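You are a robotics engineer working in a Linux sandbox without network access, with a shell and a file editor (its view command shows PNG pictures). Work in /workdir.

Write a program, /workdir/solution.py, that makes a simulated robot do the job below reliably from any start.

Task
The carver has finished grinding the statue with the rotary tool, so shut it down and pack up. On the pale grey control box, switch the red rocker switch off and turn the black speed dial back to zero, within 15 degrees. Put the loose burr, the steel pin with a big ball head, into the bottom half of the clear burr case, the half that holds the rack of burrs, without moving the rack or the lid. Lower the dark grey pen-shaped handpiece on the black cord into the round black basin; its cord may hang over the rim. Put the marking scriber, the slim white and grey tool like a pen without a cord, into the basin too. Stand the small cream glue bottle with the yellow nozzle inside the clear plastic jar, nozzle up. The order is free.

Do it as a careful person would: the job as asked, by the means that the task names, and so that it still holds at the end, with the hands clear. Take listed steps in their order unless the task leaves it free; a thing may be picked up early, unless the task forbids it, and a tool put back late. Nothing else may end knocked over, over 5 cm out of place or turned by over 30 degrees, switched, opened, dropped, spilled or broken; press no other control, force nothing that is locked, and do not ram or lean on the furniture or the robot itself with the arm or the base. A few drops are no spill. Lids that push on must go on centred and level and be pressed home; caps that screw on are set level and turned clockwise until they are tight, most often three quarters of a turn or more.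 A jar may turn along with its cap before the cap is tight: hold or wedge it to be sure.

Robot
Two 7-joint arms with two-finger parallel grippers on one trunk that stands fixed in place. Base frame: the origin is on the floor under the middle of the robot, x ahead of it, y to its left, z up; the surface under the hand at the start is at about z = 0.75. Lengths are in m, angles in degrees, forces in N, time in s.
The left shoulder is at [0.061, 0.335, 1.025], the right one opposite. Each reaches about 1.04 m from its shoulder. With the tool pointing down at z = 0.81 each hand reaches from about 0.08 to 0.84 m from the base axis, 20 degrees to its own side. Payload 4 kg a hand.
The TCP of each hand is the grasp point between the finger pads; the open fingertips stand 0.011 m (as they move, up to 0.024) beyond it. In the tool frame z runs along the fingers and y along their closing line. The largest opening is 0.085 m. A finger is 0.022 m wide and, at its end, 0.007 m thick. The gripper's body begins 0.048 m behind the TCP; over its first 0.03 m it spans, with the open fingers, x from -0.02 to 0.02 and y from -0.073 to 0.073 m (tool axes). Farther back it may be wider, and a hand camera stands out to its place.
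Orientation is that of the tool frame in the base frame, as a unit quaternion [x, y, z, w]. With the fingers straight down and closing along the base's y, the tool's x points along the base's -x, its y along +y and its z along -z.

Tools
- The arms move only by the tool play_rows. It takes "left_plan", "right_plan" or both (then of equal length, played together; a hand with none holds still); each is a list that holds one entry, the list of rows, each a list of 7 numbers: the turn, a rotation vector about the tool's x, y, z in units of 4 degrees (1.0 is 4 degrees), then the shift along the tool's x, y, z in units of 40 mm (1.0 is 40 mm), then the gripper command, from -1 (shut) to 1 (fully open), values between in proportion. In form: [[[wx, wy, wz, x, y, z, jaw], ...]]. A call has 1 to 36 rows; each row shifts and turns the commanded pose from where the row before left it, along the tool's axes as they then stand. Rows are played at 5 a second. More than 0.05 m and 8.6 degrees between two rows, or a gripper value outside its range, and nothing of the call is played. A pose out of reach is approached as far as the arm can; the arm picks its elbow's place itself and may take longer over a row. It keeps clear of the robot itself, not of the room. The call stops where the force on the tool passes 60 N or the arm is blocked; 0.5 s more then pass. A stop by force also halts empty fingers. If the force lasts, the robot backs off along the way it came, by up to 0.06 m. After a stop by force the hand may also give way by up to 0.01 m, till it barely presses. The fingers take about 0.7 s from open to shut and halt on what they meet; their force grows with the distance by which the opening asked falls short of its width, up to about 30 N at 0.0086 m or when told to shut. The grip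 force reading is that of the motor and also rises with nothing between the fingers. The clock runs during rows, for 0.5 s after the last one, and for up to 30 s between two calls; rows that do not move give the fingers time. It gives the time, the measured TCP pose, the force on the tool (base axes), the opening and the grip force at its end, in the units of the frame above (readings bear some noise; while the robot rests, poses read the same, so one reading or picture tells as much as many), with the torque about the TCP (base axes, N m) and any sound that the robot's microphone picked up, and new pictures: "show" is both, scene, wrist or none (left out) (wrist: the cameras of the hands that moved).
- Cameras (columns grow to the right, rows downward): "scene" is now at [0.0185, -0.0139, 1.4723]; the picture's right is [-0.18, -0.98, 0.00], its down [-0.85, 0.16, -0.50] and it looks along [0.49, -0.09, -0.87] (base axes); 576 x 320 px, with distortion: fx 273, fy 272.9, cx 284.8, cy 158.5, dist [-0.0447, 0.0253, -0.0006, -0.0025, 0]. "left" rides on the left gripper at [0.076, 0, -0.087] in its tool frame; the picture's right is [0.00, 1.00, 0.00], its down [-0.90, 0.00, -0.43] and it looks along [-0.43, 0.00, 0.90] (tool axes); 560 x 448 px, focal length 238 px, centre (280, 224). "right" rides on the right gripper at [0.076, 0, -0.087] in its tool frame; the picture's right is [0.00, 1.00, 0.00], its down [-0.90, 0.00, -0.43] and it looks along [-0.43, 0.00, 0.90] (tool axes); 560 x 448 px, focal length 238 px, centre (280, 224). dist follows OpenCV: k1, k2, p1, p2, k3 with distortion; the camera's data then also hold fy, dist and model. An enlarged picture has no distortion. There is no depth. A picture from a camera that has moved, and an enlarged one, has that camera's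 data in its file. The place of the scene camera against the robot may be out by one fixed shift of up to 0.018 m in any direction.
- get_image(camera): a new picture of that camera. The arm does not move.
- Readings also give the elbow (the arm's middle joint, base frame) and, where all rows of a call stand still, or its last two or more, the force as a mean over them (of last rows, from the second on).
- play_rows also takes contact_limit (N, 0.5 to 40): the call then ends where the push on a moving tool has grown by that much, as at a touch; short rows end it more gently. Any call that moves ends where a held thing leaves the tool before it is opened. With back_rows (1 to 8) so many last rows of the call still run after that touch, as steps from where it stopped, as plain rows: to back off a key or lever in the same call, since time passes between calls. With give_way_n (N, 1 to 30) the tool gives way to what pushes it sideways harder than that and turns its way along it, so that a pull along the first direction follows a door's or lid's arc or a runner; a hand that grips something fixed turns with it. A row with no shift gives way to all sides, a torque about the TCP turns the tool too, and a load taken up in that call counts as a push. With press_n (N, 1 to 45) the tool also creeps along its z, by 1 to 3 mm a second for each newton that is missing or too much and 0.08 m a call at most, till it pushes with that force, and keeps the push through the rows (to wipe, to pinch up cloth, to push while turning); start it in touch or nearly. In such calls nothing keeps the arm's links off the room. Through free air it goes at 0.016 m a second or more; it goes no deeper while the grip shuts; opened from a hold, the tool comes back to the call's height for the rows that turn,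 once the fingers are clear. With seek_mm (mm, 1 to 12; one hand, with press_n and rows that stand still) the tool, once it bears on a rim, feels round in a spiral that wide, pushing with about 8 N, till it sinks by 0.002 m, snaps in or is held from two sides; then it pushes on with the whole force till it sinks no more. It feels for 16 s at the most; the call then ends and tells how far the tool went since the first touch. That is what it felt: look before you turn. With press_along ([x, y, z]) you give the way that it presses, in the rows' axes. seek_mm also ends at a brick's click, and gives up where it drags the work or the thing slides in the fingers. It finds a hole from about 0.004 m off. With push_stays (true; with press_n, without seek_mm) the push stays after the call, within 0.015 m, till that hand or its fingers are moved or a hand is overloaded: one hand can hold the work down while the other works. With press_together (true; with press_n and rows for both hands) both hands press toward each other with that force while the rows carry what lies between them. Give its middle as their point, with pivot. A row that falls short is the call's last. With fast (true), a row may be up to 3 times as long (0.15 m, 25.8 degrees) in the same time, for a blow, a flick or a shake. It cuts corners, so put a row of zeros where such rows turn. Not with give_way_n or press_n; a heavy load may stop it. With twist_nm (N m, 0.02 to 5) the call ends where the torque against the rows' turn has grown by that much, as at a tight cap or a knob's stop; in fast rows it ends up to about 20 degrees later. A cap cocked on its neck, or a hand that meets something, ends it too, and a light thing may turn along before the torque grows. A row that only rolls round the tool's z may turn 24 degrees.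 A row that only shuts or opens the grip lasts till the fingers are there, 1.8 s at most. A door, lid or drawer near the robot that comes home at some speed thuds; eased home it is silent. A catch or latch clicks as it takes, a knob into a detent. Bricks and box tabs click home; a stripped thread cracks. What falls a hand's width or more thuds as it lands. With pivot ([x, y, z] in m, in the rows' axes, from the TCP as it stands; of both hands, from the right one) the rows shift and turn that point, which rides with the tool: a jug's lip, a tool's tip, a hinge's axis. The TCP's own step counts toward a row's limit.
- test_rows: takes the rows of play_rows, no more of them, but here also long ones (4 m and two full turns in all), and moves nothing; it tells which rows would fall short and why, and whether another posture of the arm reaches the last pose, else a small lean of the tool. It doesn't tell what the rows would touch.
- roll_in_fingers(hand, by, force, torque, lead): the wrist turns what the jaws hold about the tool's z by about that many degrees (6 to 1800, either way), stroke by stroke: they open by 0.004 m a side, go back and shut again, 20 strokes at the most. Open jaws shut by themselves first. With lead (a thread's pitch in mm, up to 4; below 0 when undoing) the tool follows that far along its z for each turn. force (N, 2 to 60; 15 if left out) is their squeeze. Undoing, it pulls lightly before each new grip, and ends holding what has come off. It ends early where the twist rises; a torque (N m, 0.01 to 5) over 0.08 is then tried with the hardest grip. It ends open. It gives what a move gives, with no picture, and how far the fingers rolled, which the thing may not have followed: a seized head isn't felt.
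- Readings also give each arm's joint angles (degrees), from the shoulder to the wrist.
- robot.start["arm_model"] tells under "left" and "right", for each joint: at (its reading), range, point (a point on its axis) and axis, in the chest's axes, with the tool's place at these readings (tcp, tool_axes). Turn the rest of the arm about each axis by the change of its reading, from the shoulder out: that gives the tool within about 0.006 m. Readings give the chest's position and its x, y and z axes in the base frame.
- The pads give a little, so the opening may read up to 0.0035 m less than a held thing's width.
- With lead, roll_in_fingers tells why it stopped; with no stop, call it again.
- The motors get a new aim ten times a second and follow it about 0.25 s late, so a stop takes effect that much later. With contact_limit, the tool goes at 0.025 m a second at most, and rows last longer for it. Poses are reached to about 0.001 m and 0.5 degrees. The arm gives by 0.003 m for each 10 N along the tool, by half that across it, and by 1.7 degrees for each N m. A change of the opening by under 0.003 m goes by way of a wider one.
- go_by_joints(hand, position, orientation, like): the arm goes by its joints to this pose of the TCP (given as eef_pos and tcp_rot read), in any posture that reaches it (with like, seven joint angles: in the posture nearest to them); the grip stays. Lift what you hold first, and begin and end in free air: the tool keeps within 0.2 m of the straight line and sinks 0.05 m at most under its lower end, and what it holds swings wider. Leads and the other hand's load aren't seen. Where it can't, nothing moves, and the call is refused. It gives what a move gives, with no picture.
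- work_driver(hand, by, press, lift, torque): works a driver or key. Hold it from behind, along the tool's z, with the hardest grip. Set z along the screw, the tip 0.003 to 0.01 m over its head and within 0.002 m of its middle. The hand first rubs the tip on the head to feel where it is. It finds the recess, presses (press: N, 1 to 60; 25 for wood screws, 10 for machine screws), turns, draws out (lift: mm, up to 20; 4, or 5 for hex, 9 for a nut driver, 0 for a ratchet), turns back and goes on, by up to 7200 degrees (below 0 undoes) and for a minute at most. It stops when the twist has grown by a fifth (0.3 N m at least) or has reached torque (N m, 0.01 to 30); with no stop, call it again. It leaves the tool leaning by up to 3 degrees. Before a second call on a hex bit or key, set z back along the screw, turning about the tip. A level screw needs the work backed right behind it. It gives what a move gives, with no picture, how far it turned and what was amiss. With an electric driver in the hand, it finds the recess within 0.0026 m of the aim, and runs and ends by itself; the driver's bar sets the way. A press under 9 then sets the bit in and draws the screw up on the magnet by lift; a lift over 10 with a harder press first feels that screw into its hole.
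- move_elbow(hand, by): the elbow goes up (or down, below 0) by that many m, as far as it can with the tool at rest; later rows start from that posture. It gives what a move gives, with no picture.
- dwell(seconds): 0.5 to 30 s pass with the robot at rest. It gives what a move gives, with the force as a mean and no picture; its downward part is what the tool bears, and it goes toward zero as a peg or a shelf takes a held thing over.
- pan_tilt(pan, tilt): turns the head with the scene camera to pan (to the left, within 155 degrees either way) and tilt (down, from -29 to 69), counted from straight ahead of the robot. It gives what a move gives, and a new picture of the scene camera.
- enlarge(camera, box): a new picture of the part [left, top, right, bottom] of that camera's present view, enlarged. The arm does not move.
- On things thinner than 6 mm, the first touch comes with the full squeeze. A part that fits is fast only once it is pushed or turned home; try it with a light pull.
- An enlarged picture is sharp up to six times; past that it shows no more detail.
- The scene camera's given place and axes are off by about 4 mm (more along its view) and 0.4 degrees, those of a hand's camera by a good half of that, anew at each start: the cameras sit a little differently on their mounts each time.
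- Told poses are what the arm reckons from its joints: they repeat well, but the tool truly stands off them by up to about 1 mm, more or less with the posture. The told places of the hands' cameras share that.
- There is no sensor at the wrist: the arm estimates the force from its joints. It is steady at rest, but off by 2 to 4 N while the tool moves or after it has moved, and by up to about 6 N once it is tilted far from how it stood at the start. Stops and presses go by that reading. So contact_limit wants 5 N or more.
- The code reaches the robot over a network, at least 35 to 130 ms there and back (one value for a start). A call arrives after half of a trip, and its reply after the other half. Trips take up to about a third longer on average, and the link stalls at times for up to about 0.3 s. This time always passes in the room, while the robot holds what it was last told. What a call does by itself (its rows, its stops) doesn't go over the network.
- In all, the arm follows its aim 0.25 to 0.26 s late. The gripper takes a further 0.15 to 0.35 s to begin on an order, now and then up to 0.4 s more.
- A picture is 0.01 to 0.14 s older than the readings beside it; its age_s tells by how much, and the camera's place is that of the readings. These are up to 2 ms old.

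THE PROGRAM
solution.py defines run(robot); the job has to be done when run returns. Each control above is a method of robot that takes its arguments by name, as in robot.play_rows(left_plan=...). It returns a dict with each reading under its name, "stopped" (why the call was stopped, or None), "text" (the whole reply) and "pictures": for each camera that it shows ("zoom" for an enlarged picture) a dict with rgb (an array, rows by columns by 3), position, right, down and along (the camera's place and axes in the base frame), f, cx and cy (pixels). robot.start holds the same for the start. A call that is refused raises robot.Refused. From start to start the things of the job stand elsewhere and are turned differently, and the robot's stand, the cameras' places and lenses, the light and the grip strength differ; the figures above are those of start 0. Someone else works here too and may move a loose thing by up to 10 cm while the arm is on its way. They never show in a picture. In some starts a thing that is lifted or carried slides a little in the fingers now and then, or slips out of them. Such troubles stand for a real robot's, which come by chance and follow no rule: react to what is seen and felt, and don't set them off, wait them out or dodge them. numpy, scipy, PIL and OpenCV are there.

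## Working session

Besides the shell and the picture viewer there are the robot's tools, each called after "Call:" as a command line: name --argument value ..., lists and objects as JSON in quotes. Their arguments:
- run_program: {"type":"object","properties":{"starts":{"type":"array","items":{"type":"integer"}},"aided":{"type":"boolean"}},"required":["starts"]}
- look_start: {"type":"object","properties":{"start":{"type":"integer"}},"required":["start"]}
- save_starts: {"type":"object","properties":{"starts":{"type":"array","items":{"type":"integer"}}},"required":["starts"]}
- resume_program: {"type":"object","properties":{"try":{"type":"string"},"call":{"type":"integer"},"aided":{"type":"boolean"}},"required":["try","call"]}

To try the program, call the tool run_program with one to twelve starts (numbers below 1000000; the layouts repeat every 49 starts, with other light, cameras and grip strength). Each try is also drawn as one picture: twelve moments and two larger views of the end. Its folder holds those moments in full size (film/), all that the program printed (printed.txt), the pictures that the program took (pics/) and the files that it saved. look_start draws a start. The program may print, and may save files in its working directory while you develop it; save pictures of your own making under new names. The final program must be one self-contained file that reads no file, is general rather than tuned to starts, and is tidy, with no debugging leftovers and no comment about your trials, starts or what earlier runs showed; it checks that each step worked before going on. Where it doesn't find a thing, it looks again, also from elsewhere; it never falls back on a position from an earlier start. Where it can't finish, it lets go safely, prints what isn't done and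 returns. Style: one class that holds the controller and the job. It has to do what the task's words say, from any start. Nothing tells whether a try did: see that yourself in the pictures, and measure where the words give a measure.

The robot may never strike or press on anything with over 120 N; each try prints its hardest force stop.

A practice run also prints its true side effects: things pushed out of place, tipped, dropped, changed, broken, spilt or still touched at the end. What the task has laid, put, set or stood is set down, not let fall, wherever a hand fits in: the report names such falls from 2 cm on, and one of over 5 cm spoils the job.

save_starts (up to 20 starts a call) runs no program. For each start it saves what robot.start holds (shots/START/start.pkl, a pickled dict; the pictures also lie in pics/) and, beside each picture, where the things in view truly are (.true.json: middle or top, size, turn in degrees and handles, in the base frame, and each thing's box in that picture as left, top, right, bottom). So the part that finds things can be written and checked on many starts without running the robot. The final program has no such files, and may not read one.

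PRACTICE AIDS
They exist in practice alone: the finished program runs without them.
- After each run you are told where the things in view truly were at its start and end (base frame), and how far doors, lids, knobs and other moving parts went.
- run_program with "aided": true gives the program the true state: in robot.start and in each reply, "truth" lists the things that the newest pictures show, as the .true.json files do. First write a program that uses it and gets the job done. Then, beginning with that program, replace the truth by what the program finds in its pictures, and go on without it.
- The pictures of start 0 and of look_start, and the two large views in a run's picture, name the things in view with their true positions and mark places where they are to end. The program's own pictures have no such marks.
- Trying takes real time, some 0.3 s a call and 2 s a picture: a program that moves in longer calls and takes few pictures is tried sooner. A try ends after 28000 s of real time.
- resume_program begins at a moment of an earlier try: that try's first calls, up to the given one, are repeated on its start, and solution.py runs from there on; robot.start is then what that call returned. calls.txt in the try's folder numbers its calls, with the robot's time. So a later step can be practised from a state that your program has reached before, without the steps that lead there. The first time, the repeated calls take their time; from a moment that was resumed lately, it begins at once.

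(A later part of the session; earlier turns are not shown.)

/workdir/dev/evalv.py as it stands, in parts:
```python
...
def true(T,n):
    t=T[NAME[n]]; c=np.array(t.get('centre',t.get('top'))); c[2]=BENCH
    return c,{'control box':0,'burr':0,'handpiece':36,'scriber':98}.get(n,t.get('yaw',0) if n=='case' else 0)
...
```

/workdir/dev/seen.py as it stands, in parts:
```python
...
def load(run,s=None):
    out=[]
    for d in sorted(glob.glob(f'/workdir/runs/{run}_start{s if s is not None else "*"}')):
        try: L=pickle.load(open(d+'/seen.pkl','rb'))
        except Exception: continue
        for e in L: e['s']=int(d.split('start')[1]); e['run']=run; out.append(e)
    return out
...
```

```bash
cd /workdir && cat dev/debug.py; cat dev/build.sh; cat src/00_head.py src/10_robot.py; cp solution.py sol_019.py; cp -r src src_019; dev/build.sh dev
```

```text
# ---- DEV ONLY
import time as _t, pickle as _pk, traceback as _tb
_log = open('log.txt', 'w'); _T = {}; _seen = []; _t0 = _t.time()
_NAME={'control box':'speed dial','burr':'round burr','case':'burr case_top','handpiece':'rotary handpiece','scriber':'marking scriber','bottle':'glue bottle','fallen bottle':'glue bottle','jar':'plastic jar','basin':'black rubber basin_top'}
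def _p(*a): print(*a, file=_log, flush=True)
def _note(rep):
    for t in rep.get('truth') or []: _T[t['name'] + ('_top' if 'top' in t else '')] = t
class _Proxy:
    def __init__(s, r): s._r = r; s.start = r.start; s.Refused = r.Refused; s.n = 0; _note(r.start)
    def __getattr__(s, k):
        def f(**kw):
            rep = getattr(s._r, k)(**kw); s.n += 1; _note(rep)
            if k == 'play_rows':
                h = 'left' if 'left_plan' in kw else 'right'; R = Rotation.from_quat(rep[h+'_tcp_rot']).as_matrix(); y, l = yaw_and_lean(R)
                extra = [x for x in rep['text'].split('\n') if not x.startswith(('left_','right_','time_s','chest','head','left j','right j','stopped in'))]
                _p(f"  #{s.n} t={rep['time_s']} {h[0]}{len(kw[h+'_plan'][0])} {np.round(rep[h+'_eef_pos'],4).tolist()} y{y:.0f} l{np.degrees(np.linalg.norm(l)):.0f} F{rep[h+'_wrist_force']} w{rep[h+'_grip_width']} g{rep[h+'_grasp_force']} q{np.round(rep[h+'_joint angles']).astype(int).tolist()}", str(rep['stopped'] or '')[:130], *extra)
            else: _p(f"  #{s.n} {k} {kw}"[:100], rep.get('right_joint angles') if k=='go_by_joints' else '')
            return rep
        return f
def _wrap(name):
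    old = getattr(PackUp, name)
    def new(s, *a, **k):
        _p(f">{name}", *[x for x in a if isinstance(x, (str, int, float))], f"[{_t.time()-_t0:.0f}s]")
        try: r = old(s, *a, **k)
        except Exception as e:
            _p(f"!{name} {type(e).__name__} {e}"); raise
        if isinstance(r, (bool, float, str, np.bool_)): _p(f"<{name} {r}")
        return r
    setattr(PackUp, name, new)
for _n in [n for n in vars(PackUp) if not n.startswith('_') and n not in ('pose','width','play','path','move','shift','travel','check_hold','view_of','look','close_up','spot','bulk','rests','park','make_room','set_opening','run','search','plan_grasp','safe_height','plan_rest','attempt','see_to','find','forget','spot_again','inspect_box','feel_toward','release','follow','low_way') and callable(getattr(PackUp,n))]: _wrap(_n)
_old_fit = best_fit; _fits = []
def best_fit(view, shape, pose, *a, **k):
    r = _old_fit(view, shape, pose, *a, **k); _fits.append((view['f'] > 240, r[1], r[0])); return r
_old_spot = PackUp.spot
def _spot(s, hand, view, name, centre, radius, *a, **k):
    _fits.clear(); r = _old_spot(s, hand, view, name, centre, radius, *a, **k)
    t = _T.get(_NAME.get(name.split(' in ')[0])); c = np.array(t.get('centre', t.get('top'))) if t else None
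    txt = ' '.join(f"{'z' if z else ''}{sc:.2f}{'*' if t and apart(p[0], c) < 0.012 else ''}" for z, sc, p in _fits)
    _p(f"  SPOT {name} #{s.robot.n} [{txt}]", (f"at {np.round(r[0][0],4).tolist()} h{heading_of(r[0][1][:,0]):.0f}" + (f" err {np.round((r[0][0]-c)[:2]*1000,1).tolist()}" if t else '')) if r else 'NONE', 'cal', np.round(CAMERA_SHIFTS[s.finger_fit[hand].argmax()]*1000,1).tolist())
    _seen.append(dict(n=s.robot.n, name=name, hand=hand, tool=s.pose(hand), width=s.width(hand), held=s.loads.get(hand,{}).get('name'), centre=centre, radius=radius, found=r and r[0], truth=dict(_T), places=dict(s.places),
        pic={k: view[k] for k in ('rgb','position','right','down','along','f','cx','cy')}, zoom=r and {k: r[1][k] for k in ('rgb','position','right','down','along','f','cx','cy')}))
    return r
PackUp.spot = _spot
_old_litter = litter
def litter(*a):
    r = _old_litter(*a); _p(f"  LITTER {r*1e4:.2f}"); return r
_old_ph = pointer_heading
def pointer_heading(*a):
    r = _old_ph(*a); _p(f"  DIAL {(DIAL_ZERO - r + 45) % 360 - 45:.1f}"); return r
_old_bg = best_grasp
def best_grasp(hand, *a):
    r = _old_bg(hand, *a); r[1] and _p(f"  PLAN {hand} {a[0]['opening']} {r[0]:.1f}"); return r
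_run = run
def run(robot):
    try: _run(_Proxy(robot))
    except Exception:
        _p(_tb.format_exc()); print(_tb.format_exc()[-400:])
    _pk.dump(_seen, open('seen.pkl', 'wb'))
_old_refine = refine
def refine(view, shape, pose, *a):
    import sys as _s
    r = _old_refine(view, shape, pose, *a)
    if _s._getframe(1).f_code.co_name == 'is_still_there': _p(f"  CLOSE {r[1]:.2f}")
    return r
#!/bin/bash
cd /workdir
python3 - "$@" <<'PY'
import glob,sys
s='\n\n\n'.join(open(f).read().strip('\n') for f in sorted(glob.glob('src/*.py')))+'\n'
if 'dev' in sys.argv: s+=open('dev/debug.py').read()
for a in sys.argv[1:]:
    if a.endswith('.py'): s+=open(a).read()
open('solution.py','w').write(s); compile(s,'solution.py','exec'); print(len(s.split('\n')),'lines')
PY
"""Shut down the carver's rotary tool and pack up the bench.

Things are found by matching small 3-D outlines against the hand cameras' pictures. Grasps and
set-downs are chosen from many candidates by the arm's reach and by the gripper's clearance.
Lengths are in m, angles in degrees. A pose is a pair (position, rotation matrix).
"""
import contextlib
import functools
import itertools

import cv2
import numpy as np
from scipy.spatial import cKDTree
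from scipy.spatial.transform import Rotation

BENCH = 0.75
FLOOR = 0.004  # the height of a container's floor above the bench
NEAR_STRIP = (0.17, 0.46)  # the x range, clear of robot and statue, for the wrist of a steeply leaning tool
UP = np.array([0.0, 0.0, 1.0])
TOOL_DOWN = np.diag([-1.0, 1.0, -1.0])
SHOULDER = {"left": np.array([0.061, 0.335, 1.025]), "right": np.array([0.061, -0.335, 1.025])}
COLUMNS = np.array([[-0.08, 0.0, 1.0], *SHOULDER.values()])  # the head's post and the arms' upright bases
UPPER_ARM, FOREARM, WRIST_TO_TCP = 0.421, 0.315, 0.310
NEAREST, FARTHEST = 0.254, 0.722  # usable distances from the shoulder to the wrist
CAMERA = np.array([0.076, 0.0, -0.087])
FULL_OPENING = 0.085


# ---------------------------------------------------------------- geometry

def unit(heading):
    angle = np.radians(heading)
    return np.stack([np.cos(angle), np.sin(angle), 0 * angle], -1)


def normalised(v):
    return v / (np.linalg.norm(v, axis=-1, keepdims=True) + 1e-12)


def wrapped(angle):
    return (angle + 180.0) % 360.0 - 180.0


def heading_of(v):
    return np.degrees(np.arctan2(v[..., 1], v[..., 0]))


def apart(a, b):
    """Distance over the bench, heights aside."""
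    return np.linalg.norm(np.asarray(a)[..., :2] - np.asarray(b)[..., :2], axis=-1)


def turn(axes, *angles):
    """Rotation matrices for turns about the named axes, the last one applied first."""
    angles = np.broadcast_arrays(*angles)
    R = np.eye(3)
    for axis, angle in zip(axes, angles):
        vectors = np.radians(angle).reshape(-1, 1) * np.eye(3)["xyz".index(axis)]
        R = R @ Rotation.from_rotvec(vectors).as_matrix().reshape(*angle.shape, 3, 3)
    return R


def turn_between(a, b):
    return np.degrees(Rotation.from_matrix(a.T @ b).magnitude())


def rotated(R, v):
    return np.einsum("...ij,...j->...i", R, v)


def compose(outer, inner):
    return outer[0] + rotated(outer[1], inner[0]), outer[1] @ inner[1]


def inverse(pose):
    back = np.swapaxes(pose[1], -1, -2)
    return -rotated(back, pose[0]), back


def grid(*values):
    """Every combination of the values, as one array for each argument."""
    return np.array(list(itertools.product(*values)), float).T


def leaning(yaw, lean=0.0, toward=0.0):
    """The tool pointing down and turned by yaw, its fingers leaning toward a heading."""
    return turn("zyz", toward, -np.asarray(lean), np.subtract(yaw, toward)) @ TOOL_DOWN


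def yaw_and_lean(R):
    """The yaw of a tool and its lean as a rotation vector."""
    axis = np.cross(-UP, R[:, 2])
    lean = normalised(axis) * np.arctan2(np.linalg.norm(axis), -R[2, 2])
    upright = Rotation.from_rotvec(-lean).as_matrix() @ R @ TOOL_DOWN
    return heading_of(upright[:, 0]), lean


# ---------------------------------------------------------------- arm and gripper

def fingertips(opening):
    """How far the fingertips stand beyond the TCP."""
    return np.interp(opening, [0, 0.02, 0.04, 0.055, 0.07, 0.085],
                     [0.024, 0.0242, 0.0226, 0.0202, 0.0164, 0.011])


def gripper_sections(opening):
    """The gripper's cross-sections from the tips back: z, half width in y, least x, greatest x."""
    tip, half = fingertips(opening), opening / 2
    elbow = 0.064 + 0.13 * opening
    return np.array([[tip, half + 0.0065, -0.011, 0.011],
                     [tip - 0.006, half + 0.013, -0.011, 0.011],
                     [tip - 0.046, half + 0.029, -0.0135, 0.0135],
                     [tip - 0.088, elbow, -0.02, 0.02],
                     [-0.083, elbow, -0.02, 0.02],
                     [-0.085, 0.046, -0.055, 0.097],
                     [-0.120, 0.046, -0.055, 0.097],
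                     [-0.170, 0.046, -0.046, 0.080],
                     [-0.310, 0.046, -0.046, 0.046]])


def clearance(pose, opening, obstacles):
    """For each tool pose, the gripper's distance from the nearest of the obstacle points."""
    z, half, low, high = gripper_sections(opening)[::-1].T
    local = (obstacles[None] - pose[0][:, None]) @ pose[1]
    x, y, depth = local[..., 0], np.abs(local[..., 1]), local[..., 2]
    gaps = [0.9 * (y - np.interp(depth, z, half)), np.interp(depth, z, low) - x,
            x - np.interp(depth, z, high), depth - z[-1], z[0] - depth]
    return np.maximum.reduce(gaps).min(1)


def lowest_point(R, opening, sections=slice(None)):
    """Height of the gripper's lowest corner above its TCP."""
    corners = [(x, side * half, z) for z, half, low, high in gripper_sections(opening)[sections]
               for x in (low, high) for side in (-1, 1)]
    return (R[..., 2, :] @ np.array(corners).T).min(-1)


def strain(hand, pose):
    """Cost of tool poses for the arm, elbow up: small when easy, 10 or more out of reach."""
    position, R = pose
    along = R[..., 2]
    wrist = position - WRIST_TO_TCP * along
    room = np.min([apart(part, column) for part in (wrist, position + R @ CAMERA) for column in COLUMNS], 0)
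    reach = wrist - SHOULDER[hand]
    span = np.linalg.norm(reach, axis=-1)
    out = normalised(reach)
    hinge = normalised(np.cross(UP, out))
    foot = np.clip((span ** 2 + UPPER_ARM ** 2 - FOREARM ** 2) / (2 * span), 0, UPPER_ARM)
    rise = np.sqrt(UPPER_ARM ** 2 - foot ** 2)
    forearm = normalised(reach - foot[..., None] * out - rise[..., None] * np.cross(out, hinge))
    wrist_axis = normalised(np.cross(forearm, along))

    def angle(a, b):
        return np.degrees(np.arccos(np.clip((a * b).sum(-1), -1, 1)))

    def excess(value, scale):
        return np.maximum(value / scale, 0) ** 2

    bend, twist, roll = angle(forearm, along), angle(wrist_axis, hinge), angle(-wrist_axis, R[..., 1])
    off_strip = np.abs(wrist[..., 0] - np.clip(wrist[..., 0], *NEAR_STRIP)) * (along[..., 2] > -0.8)
    out_of_reach = (span < NEAREST) | (span > FARTHEST) | (room < 0.135)
    return (10.0 * out_of_reach + excess(0.18 - room, 0.03) + excess(off_strip, 0.04)
            + excess(NEAREST + 0.02 - span, 0.04) + excess(span - FARTHEST + 0.02, 0.04)
            + excess(bend - 100, 6) + excess(22 - bend, 8) + excess(twist - 65, 25)
            + excess(roll - 110, 20) + 0.2 * excess(roll, 120))


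def bearing_of_wrist(hand, pose):
    return heading_of(pose[0] - WRIST_TO_TCP * pose[1][:, 2] - SHOULDER[hand])


def within_reach(hand, position, R):
    """The position, raised or drawn in as far as the arm needs."""
    reach = position - WRIST_TO_TCP * R[:, 2] - SHOULDER[hand]
    level = np.hypot(*reach[:2])
    if np.linalg.norm(reach) < NEAREST:
        return position + (np.sqrt(NEAREST ** 2 - level ** 2) - reach[2]) * UP
    if np.linalg.norm(reach) > FARTHEST:
        return position - (level - np.sqrt(FARTHEST ** 2 - reach[2] ** 2)) * unit(heading_of(reach))
    return position


def vantage(hand, point, distance, yaw, sight):
    """An easy tool pose near a yaw whose camera sees a point from a distance, along about `sight`."""
    yaws, lean, toward = grid(np.arange(0, 360, 15), [0, 10, 20, 30], np.arange(0, 360, 45))
    R = leaning(yaws, lean, toward)
    rays = R @ normalised(np.array([-0.12, 0, 1]))
    positions = point - distance * rays - R @ CAMERA
    costs = strain(hand, (positions, R)) + 25 * ((rays - sight) ** 2).sum(1) + (wrapped(yaws - yaw) / 120) ** 2
    best = np.argmin(costs + (lean / 16) ** 2)
    return positions[best], R[best]
1360 lines
```

Call:
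run_program --starts '[138]'

```text
start 138: the program ran to its end; ended at 287 s after 158 calls; force stops 0; side effects: none; picture: runs/020_start138/film.png
truly, at the start (base frame, m): power switch middle [0.839, -0.266, 0.842], turned to 14.0 degrees (shut -14.0, open 14.0); speed dial middle [0.899, -0.3, 0.853], turned to 150.0 degrees (shut 0.0, open 270.0); round burr middle [0.486, -0.34, 0.753], turned -90.0 degrees; burr case top [0.332, -0.216, 0.754], turned 77.0 degrees; rotary handpiece middle [0.776, 0.281, 0.763], turned 126.0 degrees; black rubber basin top [0.44, 0.04, 0.754], turned -90.0 degrees; marking scriber middle [0.606, 0.263, 0.759], turned 98.0 degrees; glue bottle middle [0.32, 0.34, 0.799], turned -82.0 degrees; plastic jar top [0.5, 0.32, 0.753], turned -90.0 degrees; plastic jar middle [0.5, 0.32, 0.797], turned -90.0 degrees; black rubber basin middle [0.44, 0.04, 0.786], turned -90.0 degrees; drum burr middle [0.33, -0.266, 0.781], turned 77.0 degrees; collet ring middle [0.776, 0.281, 0.763], turned to -0.0 degrees (shut 0.0, open 60.0)
truly, at the end (base frame, m): power switch middle [0.837, -0.266, 0.842], turned to -14.0 degrees (shut -14.0, open 14.0); speed dial middle [0.9, -0.299, 0.853], turned to 1.4 degrees (shut 0.0, open 270.0); round burr middle [0.334, -0.212, 0.757], turned -173.0 degrees; burr case top [0.332, -0.216, 0.754], turned 77.0 degrees; rotary handpiece middle [0.453, 0.046, 0.786], turned -158.0 degrees; black rubber basin top [0.44, 0.039, 0.754], turned -90.0 degrees; marking scriber middle [0.417, 0.016, 0.763], turned 133.0 degrees; glue bottle middle [0.502, 0.32, 0.803], turned -82.0 degrees; plastic jar top [0.5, 0.32, 0.753], turned -90.0 degrees; plastic jar middle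 [0.5, 0.32, 0.797], turned -90.0 degrees; drum burr middle [0.33, -0.266, 0.781], turned 77.0 degrees; ball burr middle [0.332, -0.26, 0.778], turned 77.0 degrees; cone burr middle [0.333, -0.249, 0.781], turned 77.0 degrees; needle burr middle [0.333, -0.255, 0.778], turned 77.0 degrees; whetstone soaking trough middle [0.66, -0.625, 0.777], turned 0.0 degrees; flame burr middle [0.336, -0.243, 0.777], turned 77.0 degrees
truly, parts that move: power switch turns from -14 (shut) to 14 (open) degrees: 14 at the start, -14 to 14 on the way, -14 at the end; speed dial turns from 0 (shut) to 270 (open) degrees: 150 at the start, 1.1 to 150 on the way, 1.4 at the end; collet ring turns from 0 (shut) to 60 (open) degrees: -0 at the start, -0 to -0 on the way, 0 at the end; burr case lid turns from 0 (shut) to 180 (open) degrees: 180 at the start, 180 to 180 on the way, 180 at the end; direction switch slides from 0 (shut) to 16 (open) mm: 0 at the start, 0 to 0 on the way, 0 at the end; burr rack turns from 0 (shut) to 75 (open) degrees: 72.1 at the start, 72.1 to 72.1 on the way, 72.1 at the end
All done.
```

```bash
cd /workdir && grep -n "stow burr" -A62 runs/020_start138/log.txt | cut -c1-230 | head -90
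cat > solution.py <<'E'
import numpy as np
from scipy.spatial.transform import Rotation
def run(robot):
    s = robot.start
    print(s['text'][:1500])
    R = Rotation.from_quat(s['right_tcp_rot']).as_matrix(); print(np.round(R.T, 3).tolist())
    for cam in ('right', 'scene'):
        r = robot.get_image(camera=cam)
        for t in r.get('truth') or []:
            if t['name'] in ('round burr', 'burr case', 'burr rack'): print({k: v for k, v in t.items() if k != 'box'})
    robot.enlarge(camera='right', box=[160, 130, 400, 322])
E
```

```text
91:>stow burr [227s]
92->pick burr [227s]
93->hover_over burr [227s]
94-  PLAN right 0.066 1.0
95-  #61 t=111.7 r29 [0.4851, -0.3389, 0.89] y92 l0 F[0.7, 0.9, 1.4] w0.0659 g0.1 q[-18, 28, -24, 103, 14, 51, -100] 
96-  #62 get_image {'camera': 'right'} 
97-  #63 enlarge {'camera': 'right', 'box': [233, 156, 329, 233]} 
98-  SPOT burr #63 [0.98 0.48 0.48 0.44 0.45 0.98 z0.99] at [0.4865, -0.3369, 0.75] h2 cal [-2.0, 2.0, -1.5]
99-  #64 t=113.4 r2 [0.4863, -0.337, 0.8608] y91 l0 F[1.1, 0.6, 0.9] w0.0656 g0.0 q[-16, 31, -22, 105, 16, 46, -102] 
100-  #65 t=115.9 r7 [0.4866, -0.3377, 0.8154] y91 l0 F[0.1, 0.4, 0.9] w0.0656 g0.1 q[-15, 36, -20, 108, 19, 40, -105] 
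101->is_still_there right burr [247s]
102-  #66 get_image {'camera': 'right'} 
103-  CLOSE 0.97
104-<is_still_there True
105-  #67 t=118.2 r6 [0.4868, -0.336, 0.7823] y92 l0 F[0.4, 0.3, 1.0] w0.0656 g0.1 q[-13, 40, -18, 110, 20, 34, -106] 
106-  #68 t=120.1 r7 [0.4868, -0.3374, 0.7674] y91 l0 F[-0.2, 0.8, 3.0] w0.0659 g0.2 q[-12, 41, -16, 110, 21, 32, -106] stopped in row 7 (right hand): the force on the tool changed by as much as was asked; the commanded pose now l
107-  #69 t=121.4 r3 [0.487, -0.3374, 0.7674] y91 l0 F[0.1, 0.2, 2.2] w0.0659 g0.1 q[-12, 41, -16, 110, 21, 32, -106] stopped in row 3 (right hand): the force on the tool changed by as much as was asked; the commanded pose now lie
108-  #70 t=122.3 r2 [0.4871, -0.3374, 0.7695] y91 l0 F[0.0, -0.1, 1.4] w0.0659 g0.1 q[-12, 41, -17, 109, 20, 32, -106] 
109-  #71 t=124.4 r2 [0.4873, -0.3377, 0.7708] y91 l0 F[0.0, 0.5, 4.0] w0.0518 g34.5 q[-12, 41, -16, 110, 20, 32, -106] 
110-  #72 t=125.8 r4 [0.4869, -0.3371, 0.7916] y91 l0 F[0.5, 0.4, 0.6] w0.0518 g34.8 q[-13, 38, -18, 109, 19, 36, -105] 
111-<pick right
112->set_down right [269s]
113->skim_into_case right [269s]
114-  #73 t=134.2 r36 [0.3436, -0.2664, 0.8621] y-42 l17 F[1.1, 1.8, -0.3] w0.0518 g34.5 q[-22, 33, -71, 135, 63, 56, 44] 
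115-  #74 t=135.8 r5 [0.3266, -0.2573, 0.8632] y-14 l19 F[1.0, -0.1, 0.1] w0.0518 g34.2 q[-18, 35, -76, 137, 65, 61, 62] 
116->is_still_there right case [292s]
117-  #75 get_image {'camera': 'right'} 
118-  CLOSE 0.85
119-<is_still_there True
120-  #76 t=137.8 r5 [0.3127, -0.2095, 0.8626] y-14 l19 F[0.6, -0.1, 1.5] w0.0518 g34.7 q[-6, 36, -73, 134, 62, 63, 56] 
121-  #77 t=142.7 r22 [0.3145, -0.2085, 0.7833] y-14 l19 F[0.6, 0.4, -1.0] w0.0518 g35.2 q[6, 48, -59, 138, 80, 60, 38] 
122-<skim_into_case 0.0013496938189788733
123-  #78 t=144.1 r2 [0.3147, -0.2084, 0.7833] y-14 l19 F[1.1, 0.3, -0.7] w0.0579 g0.0 q[6, 48, -59, 139, 80, 60, 37] 
124-  #79 t=146.7 r10 [0.3103, -0.2043, 0.8808] y-14 l19 F[0.6, 1.0, -0.3] w0.0579 g0.1 q[-7, 34, -76, 132, 58, 65, 59] 
125->is_stowed burr [317s]
126->look_down_on right case [317s]
127-  #80 t=150.2 r15 [0.299, -0.2622, 0.931] y-90 l10 F[1.5, 0.4, 0.2] w0.0602 g0.1 q[-69, 22, -106, 135, 37, 49, 29] 
128-  #81 get_image {'camera': 'right'} 
129-  #82 enlarge {'camera': 'right', 'box': [204, 49, 428, 228]} 
130-  SPOT case #82 [0.96 0.79 0.92 0.67 0.62 0.96 z0.94] at [0.3339, -0.2169, 0.75] h78 cal [-2.0, 2.0, -1.5]
131-  LITTER 1.62
132-  SPOT burr #82 [z0.80 z0.51 z0.50 z0.52 z0.42 z0.22] NONE cal [-2.0, 2.0, -1.5]
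133-<is_stowed True
134->is_stowed scriber [328s]
135->look_down_on left basin [328s]
136-  #83 t=156.0 r16 [0.3582, -0.5602, 1.0697] y180 l0 F[0.2, 0.9, 0.2] w0.0602 g0.0 q[-91, 28, -82, 90, 28, 86, 8] 
137-  #84 go_by_joints {'hand': 'right', 'position': [0.36, -0.56, 1.07], 'orientation': [1, 0, 0, 0], ' [-37.2, 9.4, 0.6, 91.6, -0.1, 79.0, 37.7]
138-  #85 t=164.4 l15 [0.3942, 0.0422, 0.9368] y180 l0 F[0.2, 0.5, 0.7] w0.0605 g0.1 q[28, 26, -17, 96, 9, 60, -48] 
139-  #86 get_image {'camera': 'left'} 
140-  SPOT basin #86 [0.60 0.43 0.47 0.61 0.60] at [0.4392, 0.0363, 0.75] h0 cal [0.0, 0.0, 0.0]
141-  LITTER 0.00
142-<is_stowed False
143->stow scriber [347s]
144->pick scriber [347s]
145->hover_over scriber [347s]
146-  PLAN left 0.045 0.1
147-  #87 t=168.6 l15 [0.6071, 0.233, 0.8938] y98 l0 F[0.5, -0.3, 0.7] w0.0451 g0.2 q[-7, 45, -33, 75, 25, 67, 54] 
148-  #88 get_image {'camera': 'left'} 
149-  #89 enlarge {'camera': 'left', 'box': [173, 127, 382, 294]} 
150-  SPOT scriber #89 [0.89 0.42 0.39 0.27 0.36 0.89 z0.95] at [0.6065, 0.2632, 0.75] h98 cal [-0.4, -3.2, -1.5]
151-  #90 t=170.1 l2 [0.6107, 0.2318, 0.8653] y98 l0 F[-0.5, 1.1, 0.5] w0.0451 g0.1 q[-7, 48, -32, 76, 26, 64, 54] 
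152-  #91 t=172.7 l7 [0.6106, 0.2319, 0.8194] y98 l0 F[1.0, 1.1, 1.2] w0.0451 g0.1 q[-6, 51, -31, 79, 28, 58, 52] 
153->is_still_there left scriber [359s]
```

Call:
resume_program --try "019_start138" --call 78 --aided true

```text
start 138: the program ran to its end; ended at 142 s after 3 calls; force stops 0; side effects: burr is still touched; burr is still touched; burr round is still touched; picture: runs/021_start138/film.png
truly, at the start (base frame, m): power switch middle [0.839, -0.266, 0.842], turned to 14.0 degrees (shut -14.0, open 14.0); speed dial middle [0.899, -0.3, 0.853], turned to 150.0 degrees (shut 0.0, open 270.0); round burr middle [0.486, -0.34, 0.753], turned -90.0 degrees; burr case top [0.332, -0.216, 0.754], turned 77.0 degrees; rotary handpiece middle [0.776, 0.281, 0.763], turned 126.0 degrees; black rubber basin top [0.44, 0.04, 0.754], turned -90.0 degrees; marking scriber middle [0.606, 0.263, 0.759], turned 98.0 degrees; glue bottle middle [0.32, 0.34, 0.799], turned -82.0 degrees; plastic jar top [0.5, 0.32, 0.753], turned -90.0 degrees; plastic jar middle [0.5, 0.32, 0.797], turned -90.0 degrees; black rubber basin middle [0.44, 0.04, 0.786], turned -90.0 degrees; drum burr middle [0.33, -0.266, 0.781], turned 77.0 degrees; collet ring middle [0.776, 0.281, 0.763], turned to -0.0 degrees (shut 0.0, open 60.0)
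truly, at the end (base frame, m): power switch middle [0.837, -0.266, 0.842], turned to -14.0 degrees (shut -14.0, open 14.0); speed dial middle [0.899, -0.298, 0.853], turned to 0.9 degrees (shut 0.0, open 270.0); round burr middle [0.318, -0.213, 0.798], turned 162.0 degrees; burr case top [0.332, -0.216, 0.754], turned 77.0 degrees; rotary handpiece middle [0.776, 0.281, 0.763], turned 126.0 degrees; black rubber basin top [0.44, 0.04, 0.754], turned -90.0 degrees; marking scriber middle [0.606, 0.263, 0.759], turned 98.0 degrees; glue bottle middle [0.32, 0.34, 0.799], turned -82.0 degrees; plastic jar top [0.5, 0.32, 0.753], turned -90.0 degrees; drum burr middle [0.341, -0.209, 0.78], turned 77.0 degrees; cone burr middle [0.34, -0.22, 0.776], turned 77.0 degrees; flame burr middle [0.341, -0.215, 0.776], turned 77.0 degrees; ball burr middle [0.344, -0.203, 0.775], turned 77.0 degrees; needle burr middle [0.337, -0.226, 0.78], turned 77.0 degrees; ball burr middle [0.338, -0.232, 0.775], turned 77.0 degrees; drum burr middle [0.336, -0.237, 0.776], turned 77.0 degrees
truly, parts that move: power switch turns from -14 (shut) to 14 (open) degrees: 14 at the start, -14 to 14 on the way, -14 at the end; speed dial turns from 0 (shut) to 270 (open) degrees: 150 at the start, 0.9 to 150 on the way, 0.9 at the end; collet ring turns from 0 (shut) to 60 (open) degrees: -0 at the start, -0 to -0 on the way, -0 at the end; burr rack turns from 0 (shut) to 75 (open) degrees: 72.1 at the start, 67.8 to 72.1 on the way, 67.8 at the end; burr case lid turns from 0 (shut) to 180 (open) degrees: 180 at the start, 180 to 180 on the way, 180 at the end; direction switch slides from 0 (shut) to 16 (open) mm: 0 at the start, 0 to 0 on the way, -0 at the end
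time_s: 141.4
left_eef_pos: [0.3592, 0.4998, 1.0695]
left_tcp_rot: [1.0, -0.001, 0.0, 0.001]
left_wrist_force: [-0.3, -1.1, 1.4]
left_wrist_torque: [0.32, 0.06, 0.04]
left_grip_width: 0.0851
left_grasp_force: 0.0
left_joint angles: [-22.6, 4.8, 7.9, 97.1, -0.7, 78.1, 30.8]
left_elbow: [0.0908, 0.349, 1.4441]
right_eef_pos: [0.3165, -0.2098, 0.8156]
right_tcp_rot: [0.117, 0.98, -0.099, 0.129]
right_wrist_force: [0.8, 0.5, 1.6]
right_wrist_torque: [-0.18, 0.3, -0.09]
right_grip_width: 0.0518
right_grasp_force: 35.2
right_joint angles: [1.1, 42.7, -63.9, 137.1, 72.4, 59.9, 46.2]
right_elbow: [0.3409, -0.333, 1.3379]
right joints allow a turn about the tool's z of: [360.0, -140.0]
chest position: [-0.0, 0.0001, 1.0247]
chest axes: [[1.0, 0.0, 0.0], [0.0, 1.0, 0.0], [0.0, 0.0, 1.0]]
head pan, tilt: [5.5, 51.6]
stopped in row 2 (right hand): the force on the tool changed by as much as was asked; the commanded pose now lies on the row's line, as far along as the tool got
[[-0.939, 0.204, -0.276], [0.255, 0.953, -0.164], [0.23, -0.224, -0.947]]
{'name': 'round burr', 'centre': [0.318, -0.213, 0.798], 'size': [0.007, 0.007, 0.052], 'yaw': 162.0, 'tilt': 78, 'foot_top_z': [0.789, 0.807]}
{'name': 'burr case', 'top': [0.332, -0.216, 0.754], 'size': [0.11, 0.068], 'yaw': 77.0}
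{'name': 'round burr', 'centre': [0.318, -0.213, 0.798], 'size': [0.007, 0.007, 0.052], 'yaw': 162.0, 'tilt': 78, 'foot_top_z': [0.789, 0.807]}
{'name': 'burr case', 'top': [0.332, -0.216, 0.754], 'size': [0.11, 0.068], 'yaw': 77.0}
```

```bash
cd /workdir && dev/build.sh && ls dev shots | head -120 | tr '\n' ' '; echo; ls shots/0; python - <<'E'
import json,glob
f=sorted(glob.glob('/workdir/shots/3/**/*.true.json',recursive=True)); print(f)
d=json.load(open(f[0])); print(type(d)); 
for t in (d if isinstance(d,list) else d.get('things',d)):
    if 'burr' in t['name']: print(t)
E
```

```text
1294 lines
dev: base.py build.sh cal.pkl d_all.py d_bottle.py debug.py drops.py ev.py evalv.py firsts.py jumps.py lowlook.py mont.py moved.py moves.py only_burr.py seen.py sub.py summ.py t1.py t10.py t2.py t20.py t21.py t22.py t23.py t24.py t3.py t30.py t31.py t32.py t33.py t34.py t35.py t36.py t37.py t38.py t39.py t4.py t40.py t41.py t5.py t6.py t7.py t8.py t9.py util.py v1.py v2.py v3.py v4.py  shots: 0 1 10 11 12 13 14 15 16 17 18 19 2 20 21 22 23 24 25 26 27 28 29 3 30 31 32 33 34 35 36 37 38 39 4 40 41 42 43 44 45 46 47 48 5 6 7 8 9 
pics
start.pkl
['/workdir/shots/3/pics/000_left.true.json', '/workdir/shots/3/pics/000_right.true.json', '/workdir/shots/3/pics/000_scene.true.json']
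<class 'dict'>
{'name': 'round burr', 'centre': [0.436, -0.34, 0.753], 'size': [0.007, 0.007, 0.052], 'yaw': -90.0, 'tilt': 87, 'foot_top_z': [0.747, 0.758]}
{'name': 'burr case', 'top': [0.402, -0.208, 0.754], 'size': [0.11, 0.068], 'yaw': -76.0}
```

```bash
cd /workdir && for f in dev/*.py; do echo "$f: $(head -3 $f | tr '\n' ' ' | cut -c1-170)"; done
```

```text
dev/base.py: import numpy as np, cv2, pickle from scipy.spatial.transform import Rotation as Rot R0 = np.diag([-1.0, 1.0, -1.0]) 
dev/d_all.py: _drop_harness({'scriber': (0.05, 0.42), 'handpiece': (0.05, 0.55), 'burr': (0.01, 0.15), 'bottle': (0.08, 0.3)}, ['burr','scriber','handpiece','bottle']) 
dev/d_bottle.py: _drop_harness({'bottle': (0.06, 0.16)}, ['bottle']) 
dev/debug.py:   # ---- DEV ONLY 
dev/drops.py:   # ---- DEV ONLY: lets each thing fall once on its way, to exercise the recovery 
dev/ev.py: # usage: ev.py shape-name [runs...] : true / best false scores over all logged wide pictures from seen import * from multiprocessing import Pool 
dev/evalv.py: import sys,time; sys.path.insert(0,'/workdir/dev') import util; from util import mont,glob,pickle exec(''.join(open(f).read() for f in sorted(glob.glob('/workdir/src/[0-3
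dev/firsts.py: import re,glob,sys,json,numpy as np,os N={'burr':'round burr','case':'burr case','handpiece':'rotary handpiece','scriber':'marking scriber','bottle':'glue bottle','jar':'
dev/jumps.py: import re,glob,sys,numpy as np for f in sorted(glob.glob('runs/*/log.txt')):     if f[5:8] < (sys.argv[1] if len(sys.argv)>1 else '005'): continue 
dev/lowlook.py:   # ---- DEV ONLY: extra looks on the way down to a grasp, and after the lift 
dev/mont.py: import sys,cv2,numpy as np def mont(files,cols,out,scale=1.0,labels=None):     ims=[cv2.imread(f) if isinstance(f,str) else f for f in files] 
dev/moved.py: from seen import * run=sys.argv[1] E=load(run) 
dev/moves.py:   # ---- DEV ONLY: makes beliefs wrong once per thing, as if the thing had been moved 
dev/only_burr.py:   def _only(s): 
dev/seen.py: import sys,time; sys.path.insert(0,'/workdir/dev') import util; from util import mont,glob,pickle exec(''.join(open(f).read() for f in sorted(glob.glob('/workdir/src/[0-4
dev/sub.py: def sub(f,a,b):     f='/workdir/src/'+f; s=open(f).read(); assert s.count(a)==1,(f,a,s.count(a))     open(f,'w').write(s.replace(a,b)) 
dev/summ.py: import json,pickle,sys,glob,os import numpy as np ids=sorted(int(os.path.basename(d)) for d in glob.glob('shots/*')) 
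dev/t1.py: exec(open('/workdir/dev/evalv.py').read()) for s in sorted(D):   for h in ('right','left'): 
dev/t10.py: import pickle,numpy as np,re,glob from scipy.spatial.transform import Rotation as Ro s=pickle.load(open('/workdir/shots/0/start.pkl','rb')) 
dev/t2.py: exec(open('/workdir/dev/evalv.py').read()) ims=[];lab=[] for s in (1,4,27): 
dev/t20.py: from seen import * ims=[] for s in (108,106,100): 
dev/t21.py: from seen import * import collections sizes=collections.Counter() 
dev/t22.py: from seen import * S=SHAPES['case']; out=[] for e in load('013'): 
dev/t23.py: exec(open('/workdir/dev/evalv.py').read()) exec(open('/workdir/src/40_plans.py').read()) os=__import__('os'); os.chdir('/workdir') 
dev/t24.py: from seen import * L=load('013',98); ims=[] for n in ('basin','scriber'): 
dev/t3.py: RAW=1 exec(open('/workdir/dev/evalv.py').read()) for s in sorted(D): 
dev/t30.py: from seen import * L=[e for e in load('017') if e['s'] in (118,121,123)] ims=[] 
dev/t31.py: from seen import * import sys K=float(sys.argv[1]); C=float(sys.argv[2]) 
dev/t32.py: from seen import * import sys H=HANDPIECE_OUTLINE; old=SHAPES['handpiece'] 
dev/t33.py: from seen import * import sys,os H=HANDPIECE_OUTLINE 
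dev/t34.py: from seen import * D=pickle.load(open('/tmp/hp.pkl','rb')); shp=SHAPES['handpiece']; rows=[] for e in D: 
dev/t35.py: from seen import * rng=np.random.default_rng(0) def still(v,shp,known): 
dev/t36.py: from seen import * import sys D=pickle.load(open('/tmp/hp.pkl','rb')); H=HANDPIECE_OUTLINE 
dev/t37.py: from seen import * import sys shp=SHAPES['handpiece']; F=[];T=[] 
dev/t38.py: from seen import * D=pickle.load(open('/tmp/hp.pkl','rb')); H=HANDPIECE_OUTLINE def sph(x,idx): return ring(np.array([x,0,0.0135]),0.0135,36,0.0134)[idx] 
dev/t39.py: from seen import * ims=[]; D=[] for run in ('016','017'): 
dev/t4.py: RAW=1 exec(open('/workdir/dev/evalv.py').read()) calibrated() 
dev/t40.py: from seen import * rng=np.random.default_rng(0) D=pickle.load(open('/tmp/lc.pkl','rb')) 
dev/t41.py: from seen import * import sys ims=[] 
dev/t5.py: exec(open('/workdir/dev/evalv.py').read()) USE={'control box':['B'],'burr':['A','hburr'],'case':['A','hcase'],'handpiece':['D'],'scriber':['D','hscr'],'bottle':['C','hglu
dev/t6.py: exec(open('/workdir/dev/evalv.py').read()) USE={'control box':['B'],'burr':['A','hburr'],'case':['A','hcase'],'handpiece':['D'],'scriber':['D','hscr'],'bottle':['C','hglu
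dev/t7.py: exec(open('/workdir/dev/evalv.py').read()) for h in ('left','right'):     r=[] 
dev/t8.py: exec(open('/workdir/dev/evalv.py').read()) exec(open('/workdir/src/40_plans.py').read()) os=__import__('os'); os.chdir('/workdir') 
dev/t9.py: from seen import * L=[e for e in load('011',87) if e['name']=='basin' and e['found']] ims=[draw(V(e),SHAPES['basin'],e['found']) for e in (L[0],L[1],L[-1])] 
dev/util.py: import json,cv2,numpy as np,glob,os,pickle,sys sys.path.insert(0,'/workdir/dev') from mont import mont 
dev/v1.py: from seen import * E=load('010'); ims=[];lab=[] for s,n in [(49,113),(58,72),(94,72)]: 
dev/v2.py: from seen import * E=load('010'); ims=[];lab=[] def crop(v,c,r,size=380): 
dev/v3.py: from seen import * e=[e for e in load('010',94) if e['n']==182][0]; v=V(e); c=tpos(e,'handpiece'); t=e['truth']['rotary handpiece']; print(t) ims=[] 
dev/v4.py: from seen import * def patch(view,pose,xs,ys,z,step):     x,y=np.meshgrid(np.arange(*xs,step),np.arange(*ys,step)) 
```

```bash
cd /workdir && cat dev/t23.py; cat dev/only_burr.py; cat dev/evalv.py; nproc; grep -n "case\|CASE\|LID\|RACK" src/30_shapes.py
```

```text
exec(open('/workdir/dev/evalv.py').read())
exec(open('/workdir/src/40_plans.py').read())
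os=__import__('os'); os.chdir('/workdir')
from summ import things
name='fallen bottle'; rng=np.random.default_rng(1); job=CHORES[name]
def free_rests_(P): return free_rests(job,job['rests'](P[name],0),np.vstack([p[0]+BULK[n]@p[1].T for n,p in P.items() if n!=name]))
for i in range(int(sys.argv[1]),int(sys.argv[2])):
    T=things(i); P={}
    if 'plastic jar' not in T: continue
    for n in ('bottle','jar','basin'):
        c,h=true(T,n); P[n]=(c,turn('z',h))
    b=P.pop('bottle')[0]; obs=np.vstack([p[0]+BULK[n]@p[1].T for n,p in P.items()])
    while True:
        c=b+rng.uniform(.2,1.3)*(P['jar'][0]-b)+np.append(rng.normal(size=2)*0.04,0); P[name]=(c,turn('z',rng.uniform(-180,180)))
        body=c+BULK[name]@P[name][1].T
        if apart(body,P['jar'][0]).min()>0.046 and apart(body,P['basin'][0]).min()>0.1 and body[:,0].min()>0.2: break
    line_=f"{i} ({c[0]:.2f},{c[1]:.2f}) h{heading_of(P[name][1][:,0]):.0f} dj{apart(c,P['jar'][0]):.2f}"
    for rnd in range(3):
        rests=free_rests_(P); cost,g=20,None
        for h_ in job['grips']:
            for hd in ('left','right'):
                c2,g2=best_grasp(hd,h_,P[name],rests,obs,[],cost-(hd=='right'))
                if g2: cost,g,hand,hold=c2+(hd=='right'),g2,hd,h_
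        if g is None: line_+=' NONE'; break
        cr,tool=best_rest(hand,hold,g,rests,obs); G=compose(P[name],g)
        def f(p):
            w=p[0]-WRIST_TO_TCP*p[1][:,2]
            return f"y{yaw_and_lean(p[1])[0]:.0f} l{np.degrees(np.linalg.norm(yaw_and_lean(p[1])[1])):.0f} s{strain(hand,p):.1f} w({w[0]:.2f},{w[1]:.2f}) sp{np.linalg.norm(w-SHOULDER[hand]):.2f}"
        new=compose(tool,inverse(centred(g))); st=new[1][2,0]>0.5
        line_+=f" | {hand[0]}{cost:.1f} {f(G)} -> {f(tool)} {'UP%.0f'%np.degrees(np.arccos(min(new[1][2,0],1))) if st else 'lay h%.0f'%heading_of(new[1][:,0])}"
        if st: break
        P[name]=new
    print(line_)


def _only(s):
    s.search("left", (np.array(LOOKOUTS[2][1]), leaning(180)), ["basin"])
    s.search("right", (np.array(LOOKOUTS[0][1]), leaning(180)), ["case", "burr"])
    print("burr", s.see_to(functools.partial(s.is_stowed, "burr"), functools.partial(s.stow, "burr")))
    for hand in SHOULDER: s.attempt(functools.partial(s.park, hand))
PackUp.run = _only
import sys,time; sys.path.insert(0,'/workdir/dev')
import util; from util import mont,glob,pickle
exec(''.join(open(f).read() for f in sorted(glob.glob('/workdir/src/[0-3]*.py'))))
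D=pickle.load(open('/workdir/dev/cal.pkl','rb')) if 'RAW' not in globals() else {int(d.split('start')[1]):pickle.load(open(d+'/data.pkl','rb')) for d in sorted(glob.glob('/workdir/runs/009_*'))}
NAME={'control box':'speed dial','burr':'round burr','case':'burr case_top','handpiece':'rotary handpiece','scriber':'marking scriber','bottle':'glue bottle','jar':'plastic jar','basin':'black rubber basin_top'}
def true(T,n):
    t=T[NAME[n]]; c=np.array(t.get('centre',t.get('top'))); c[2]=BENCH
    return c,{'control box':0,'burr':0,'handpiece':36,'scriber':98}.get(n,t.get('yaw',0) if n=='case' else 0)
def draw(view,shp,pose,scale=1):
    im=cv2.resize(view['rgb'][...,::-1],None,fx=scale,fy=scale,interpolation=cv2.INTER_CUBIC).copy()
    for k,c in enumerate(shp['clues']):
        rows=c['rows']; pts=pose[0]+rows[:,:3]@pose[1].T
        if rows.shape[1]>3:
            o=normalised(np.cross(pts-view['position'],rows[:,3:6]@pose[1].T)); e=rows[:,7:]@pose[1].T
            pts=pts+e*np.sign((o*e).sum(-1,keepdims=True))+rows[:,6:7]*o
        for u,v in zip(*project(view,pts)):
            if abs(u)<3000 and abs(v)<3000: cv2.circle(im,(int(u*scale),int(v*scale)),1,[(0,255,0),(255,255,0),(255,0,255),(0,255,255),(255,0,0)][k%5],-1)
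    return im
def clue_scores(view,shp,pose):
    g=max(0.0015,1.3*max(0.0006,1.2*pixel_size(view,pose[0])))
    return np.round([agreement(view,c,(pose[0][None],pose[1][None]),g)[0] for c in shp['clues']],2)
def calibrated():
    for s in D:
        for h in ('right','left'):
            tot=0
            for e in D[s]:
                if e['hand']==h and e['tag'] in ('A','B','C','D','hburr','hscr','hglue'): tot=tot+fingertip_fit(make_view(e['pic']),(e['P'],e['R']),e['width'])
            sh=CAMERA_SHIFTS[tot.argmax()]
            for e in D[s]:
                if e['hand']==h:
                    d=sh@np.array([e['pic'][k] for k in('right','down','along')]); e['shift']=sh
                    for p in [e['pic'],*e['zooms'].values()]: p['told']=p['position']; p['position']=p['position']+d
    pickle.dump(D,open('/workdir/dev/cal.pkl','wb'))
def V(e,n=None):
    p=e['pic'] if n is None else e['zooms'].get(NAME[n])
    return None if p is None else make_view(p,(e['P'],e['R']),e['width'])
2
10:CASE_WALLS = [(0.058, -0.0365), (0.058, 0.0365), (-0.058, 0.0365), (-0.058, -0.0365)]
11:LID_WALLS = [(-0.058, -0.039), (-0.058, -0.1127), (0.058, -0.1127), (0.058, -0.039)]
12:CASE_FLOOR = np.array([0.058, 0.037])  # half the length and half the width of the case's bottom half
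13:LID = np.array([0.0, -0.076, 0.0])  # the open lid's middle
32:    "case": dict(size=0.09, step=0.004, turn=4, seed=("pale", -0.34, 0.004), mark=0.78, clues=[
33:        edge("light", 0.15, sides(CASE_WALLS, 0, 0.012, 10)),
34:        edge("light", 0.15, sides(LID_WALLS, 0, 0.009, 10)),
```

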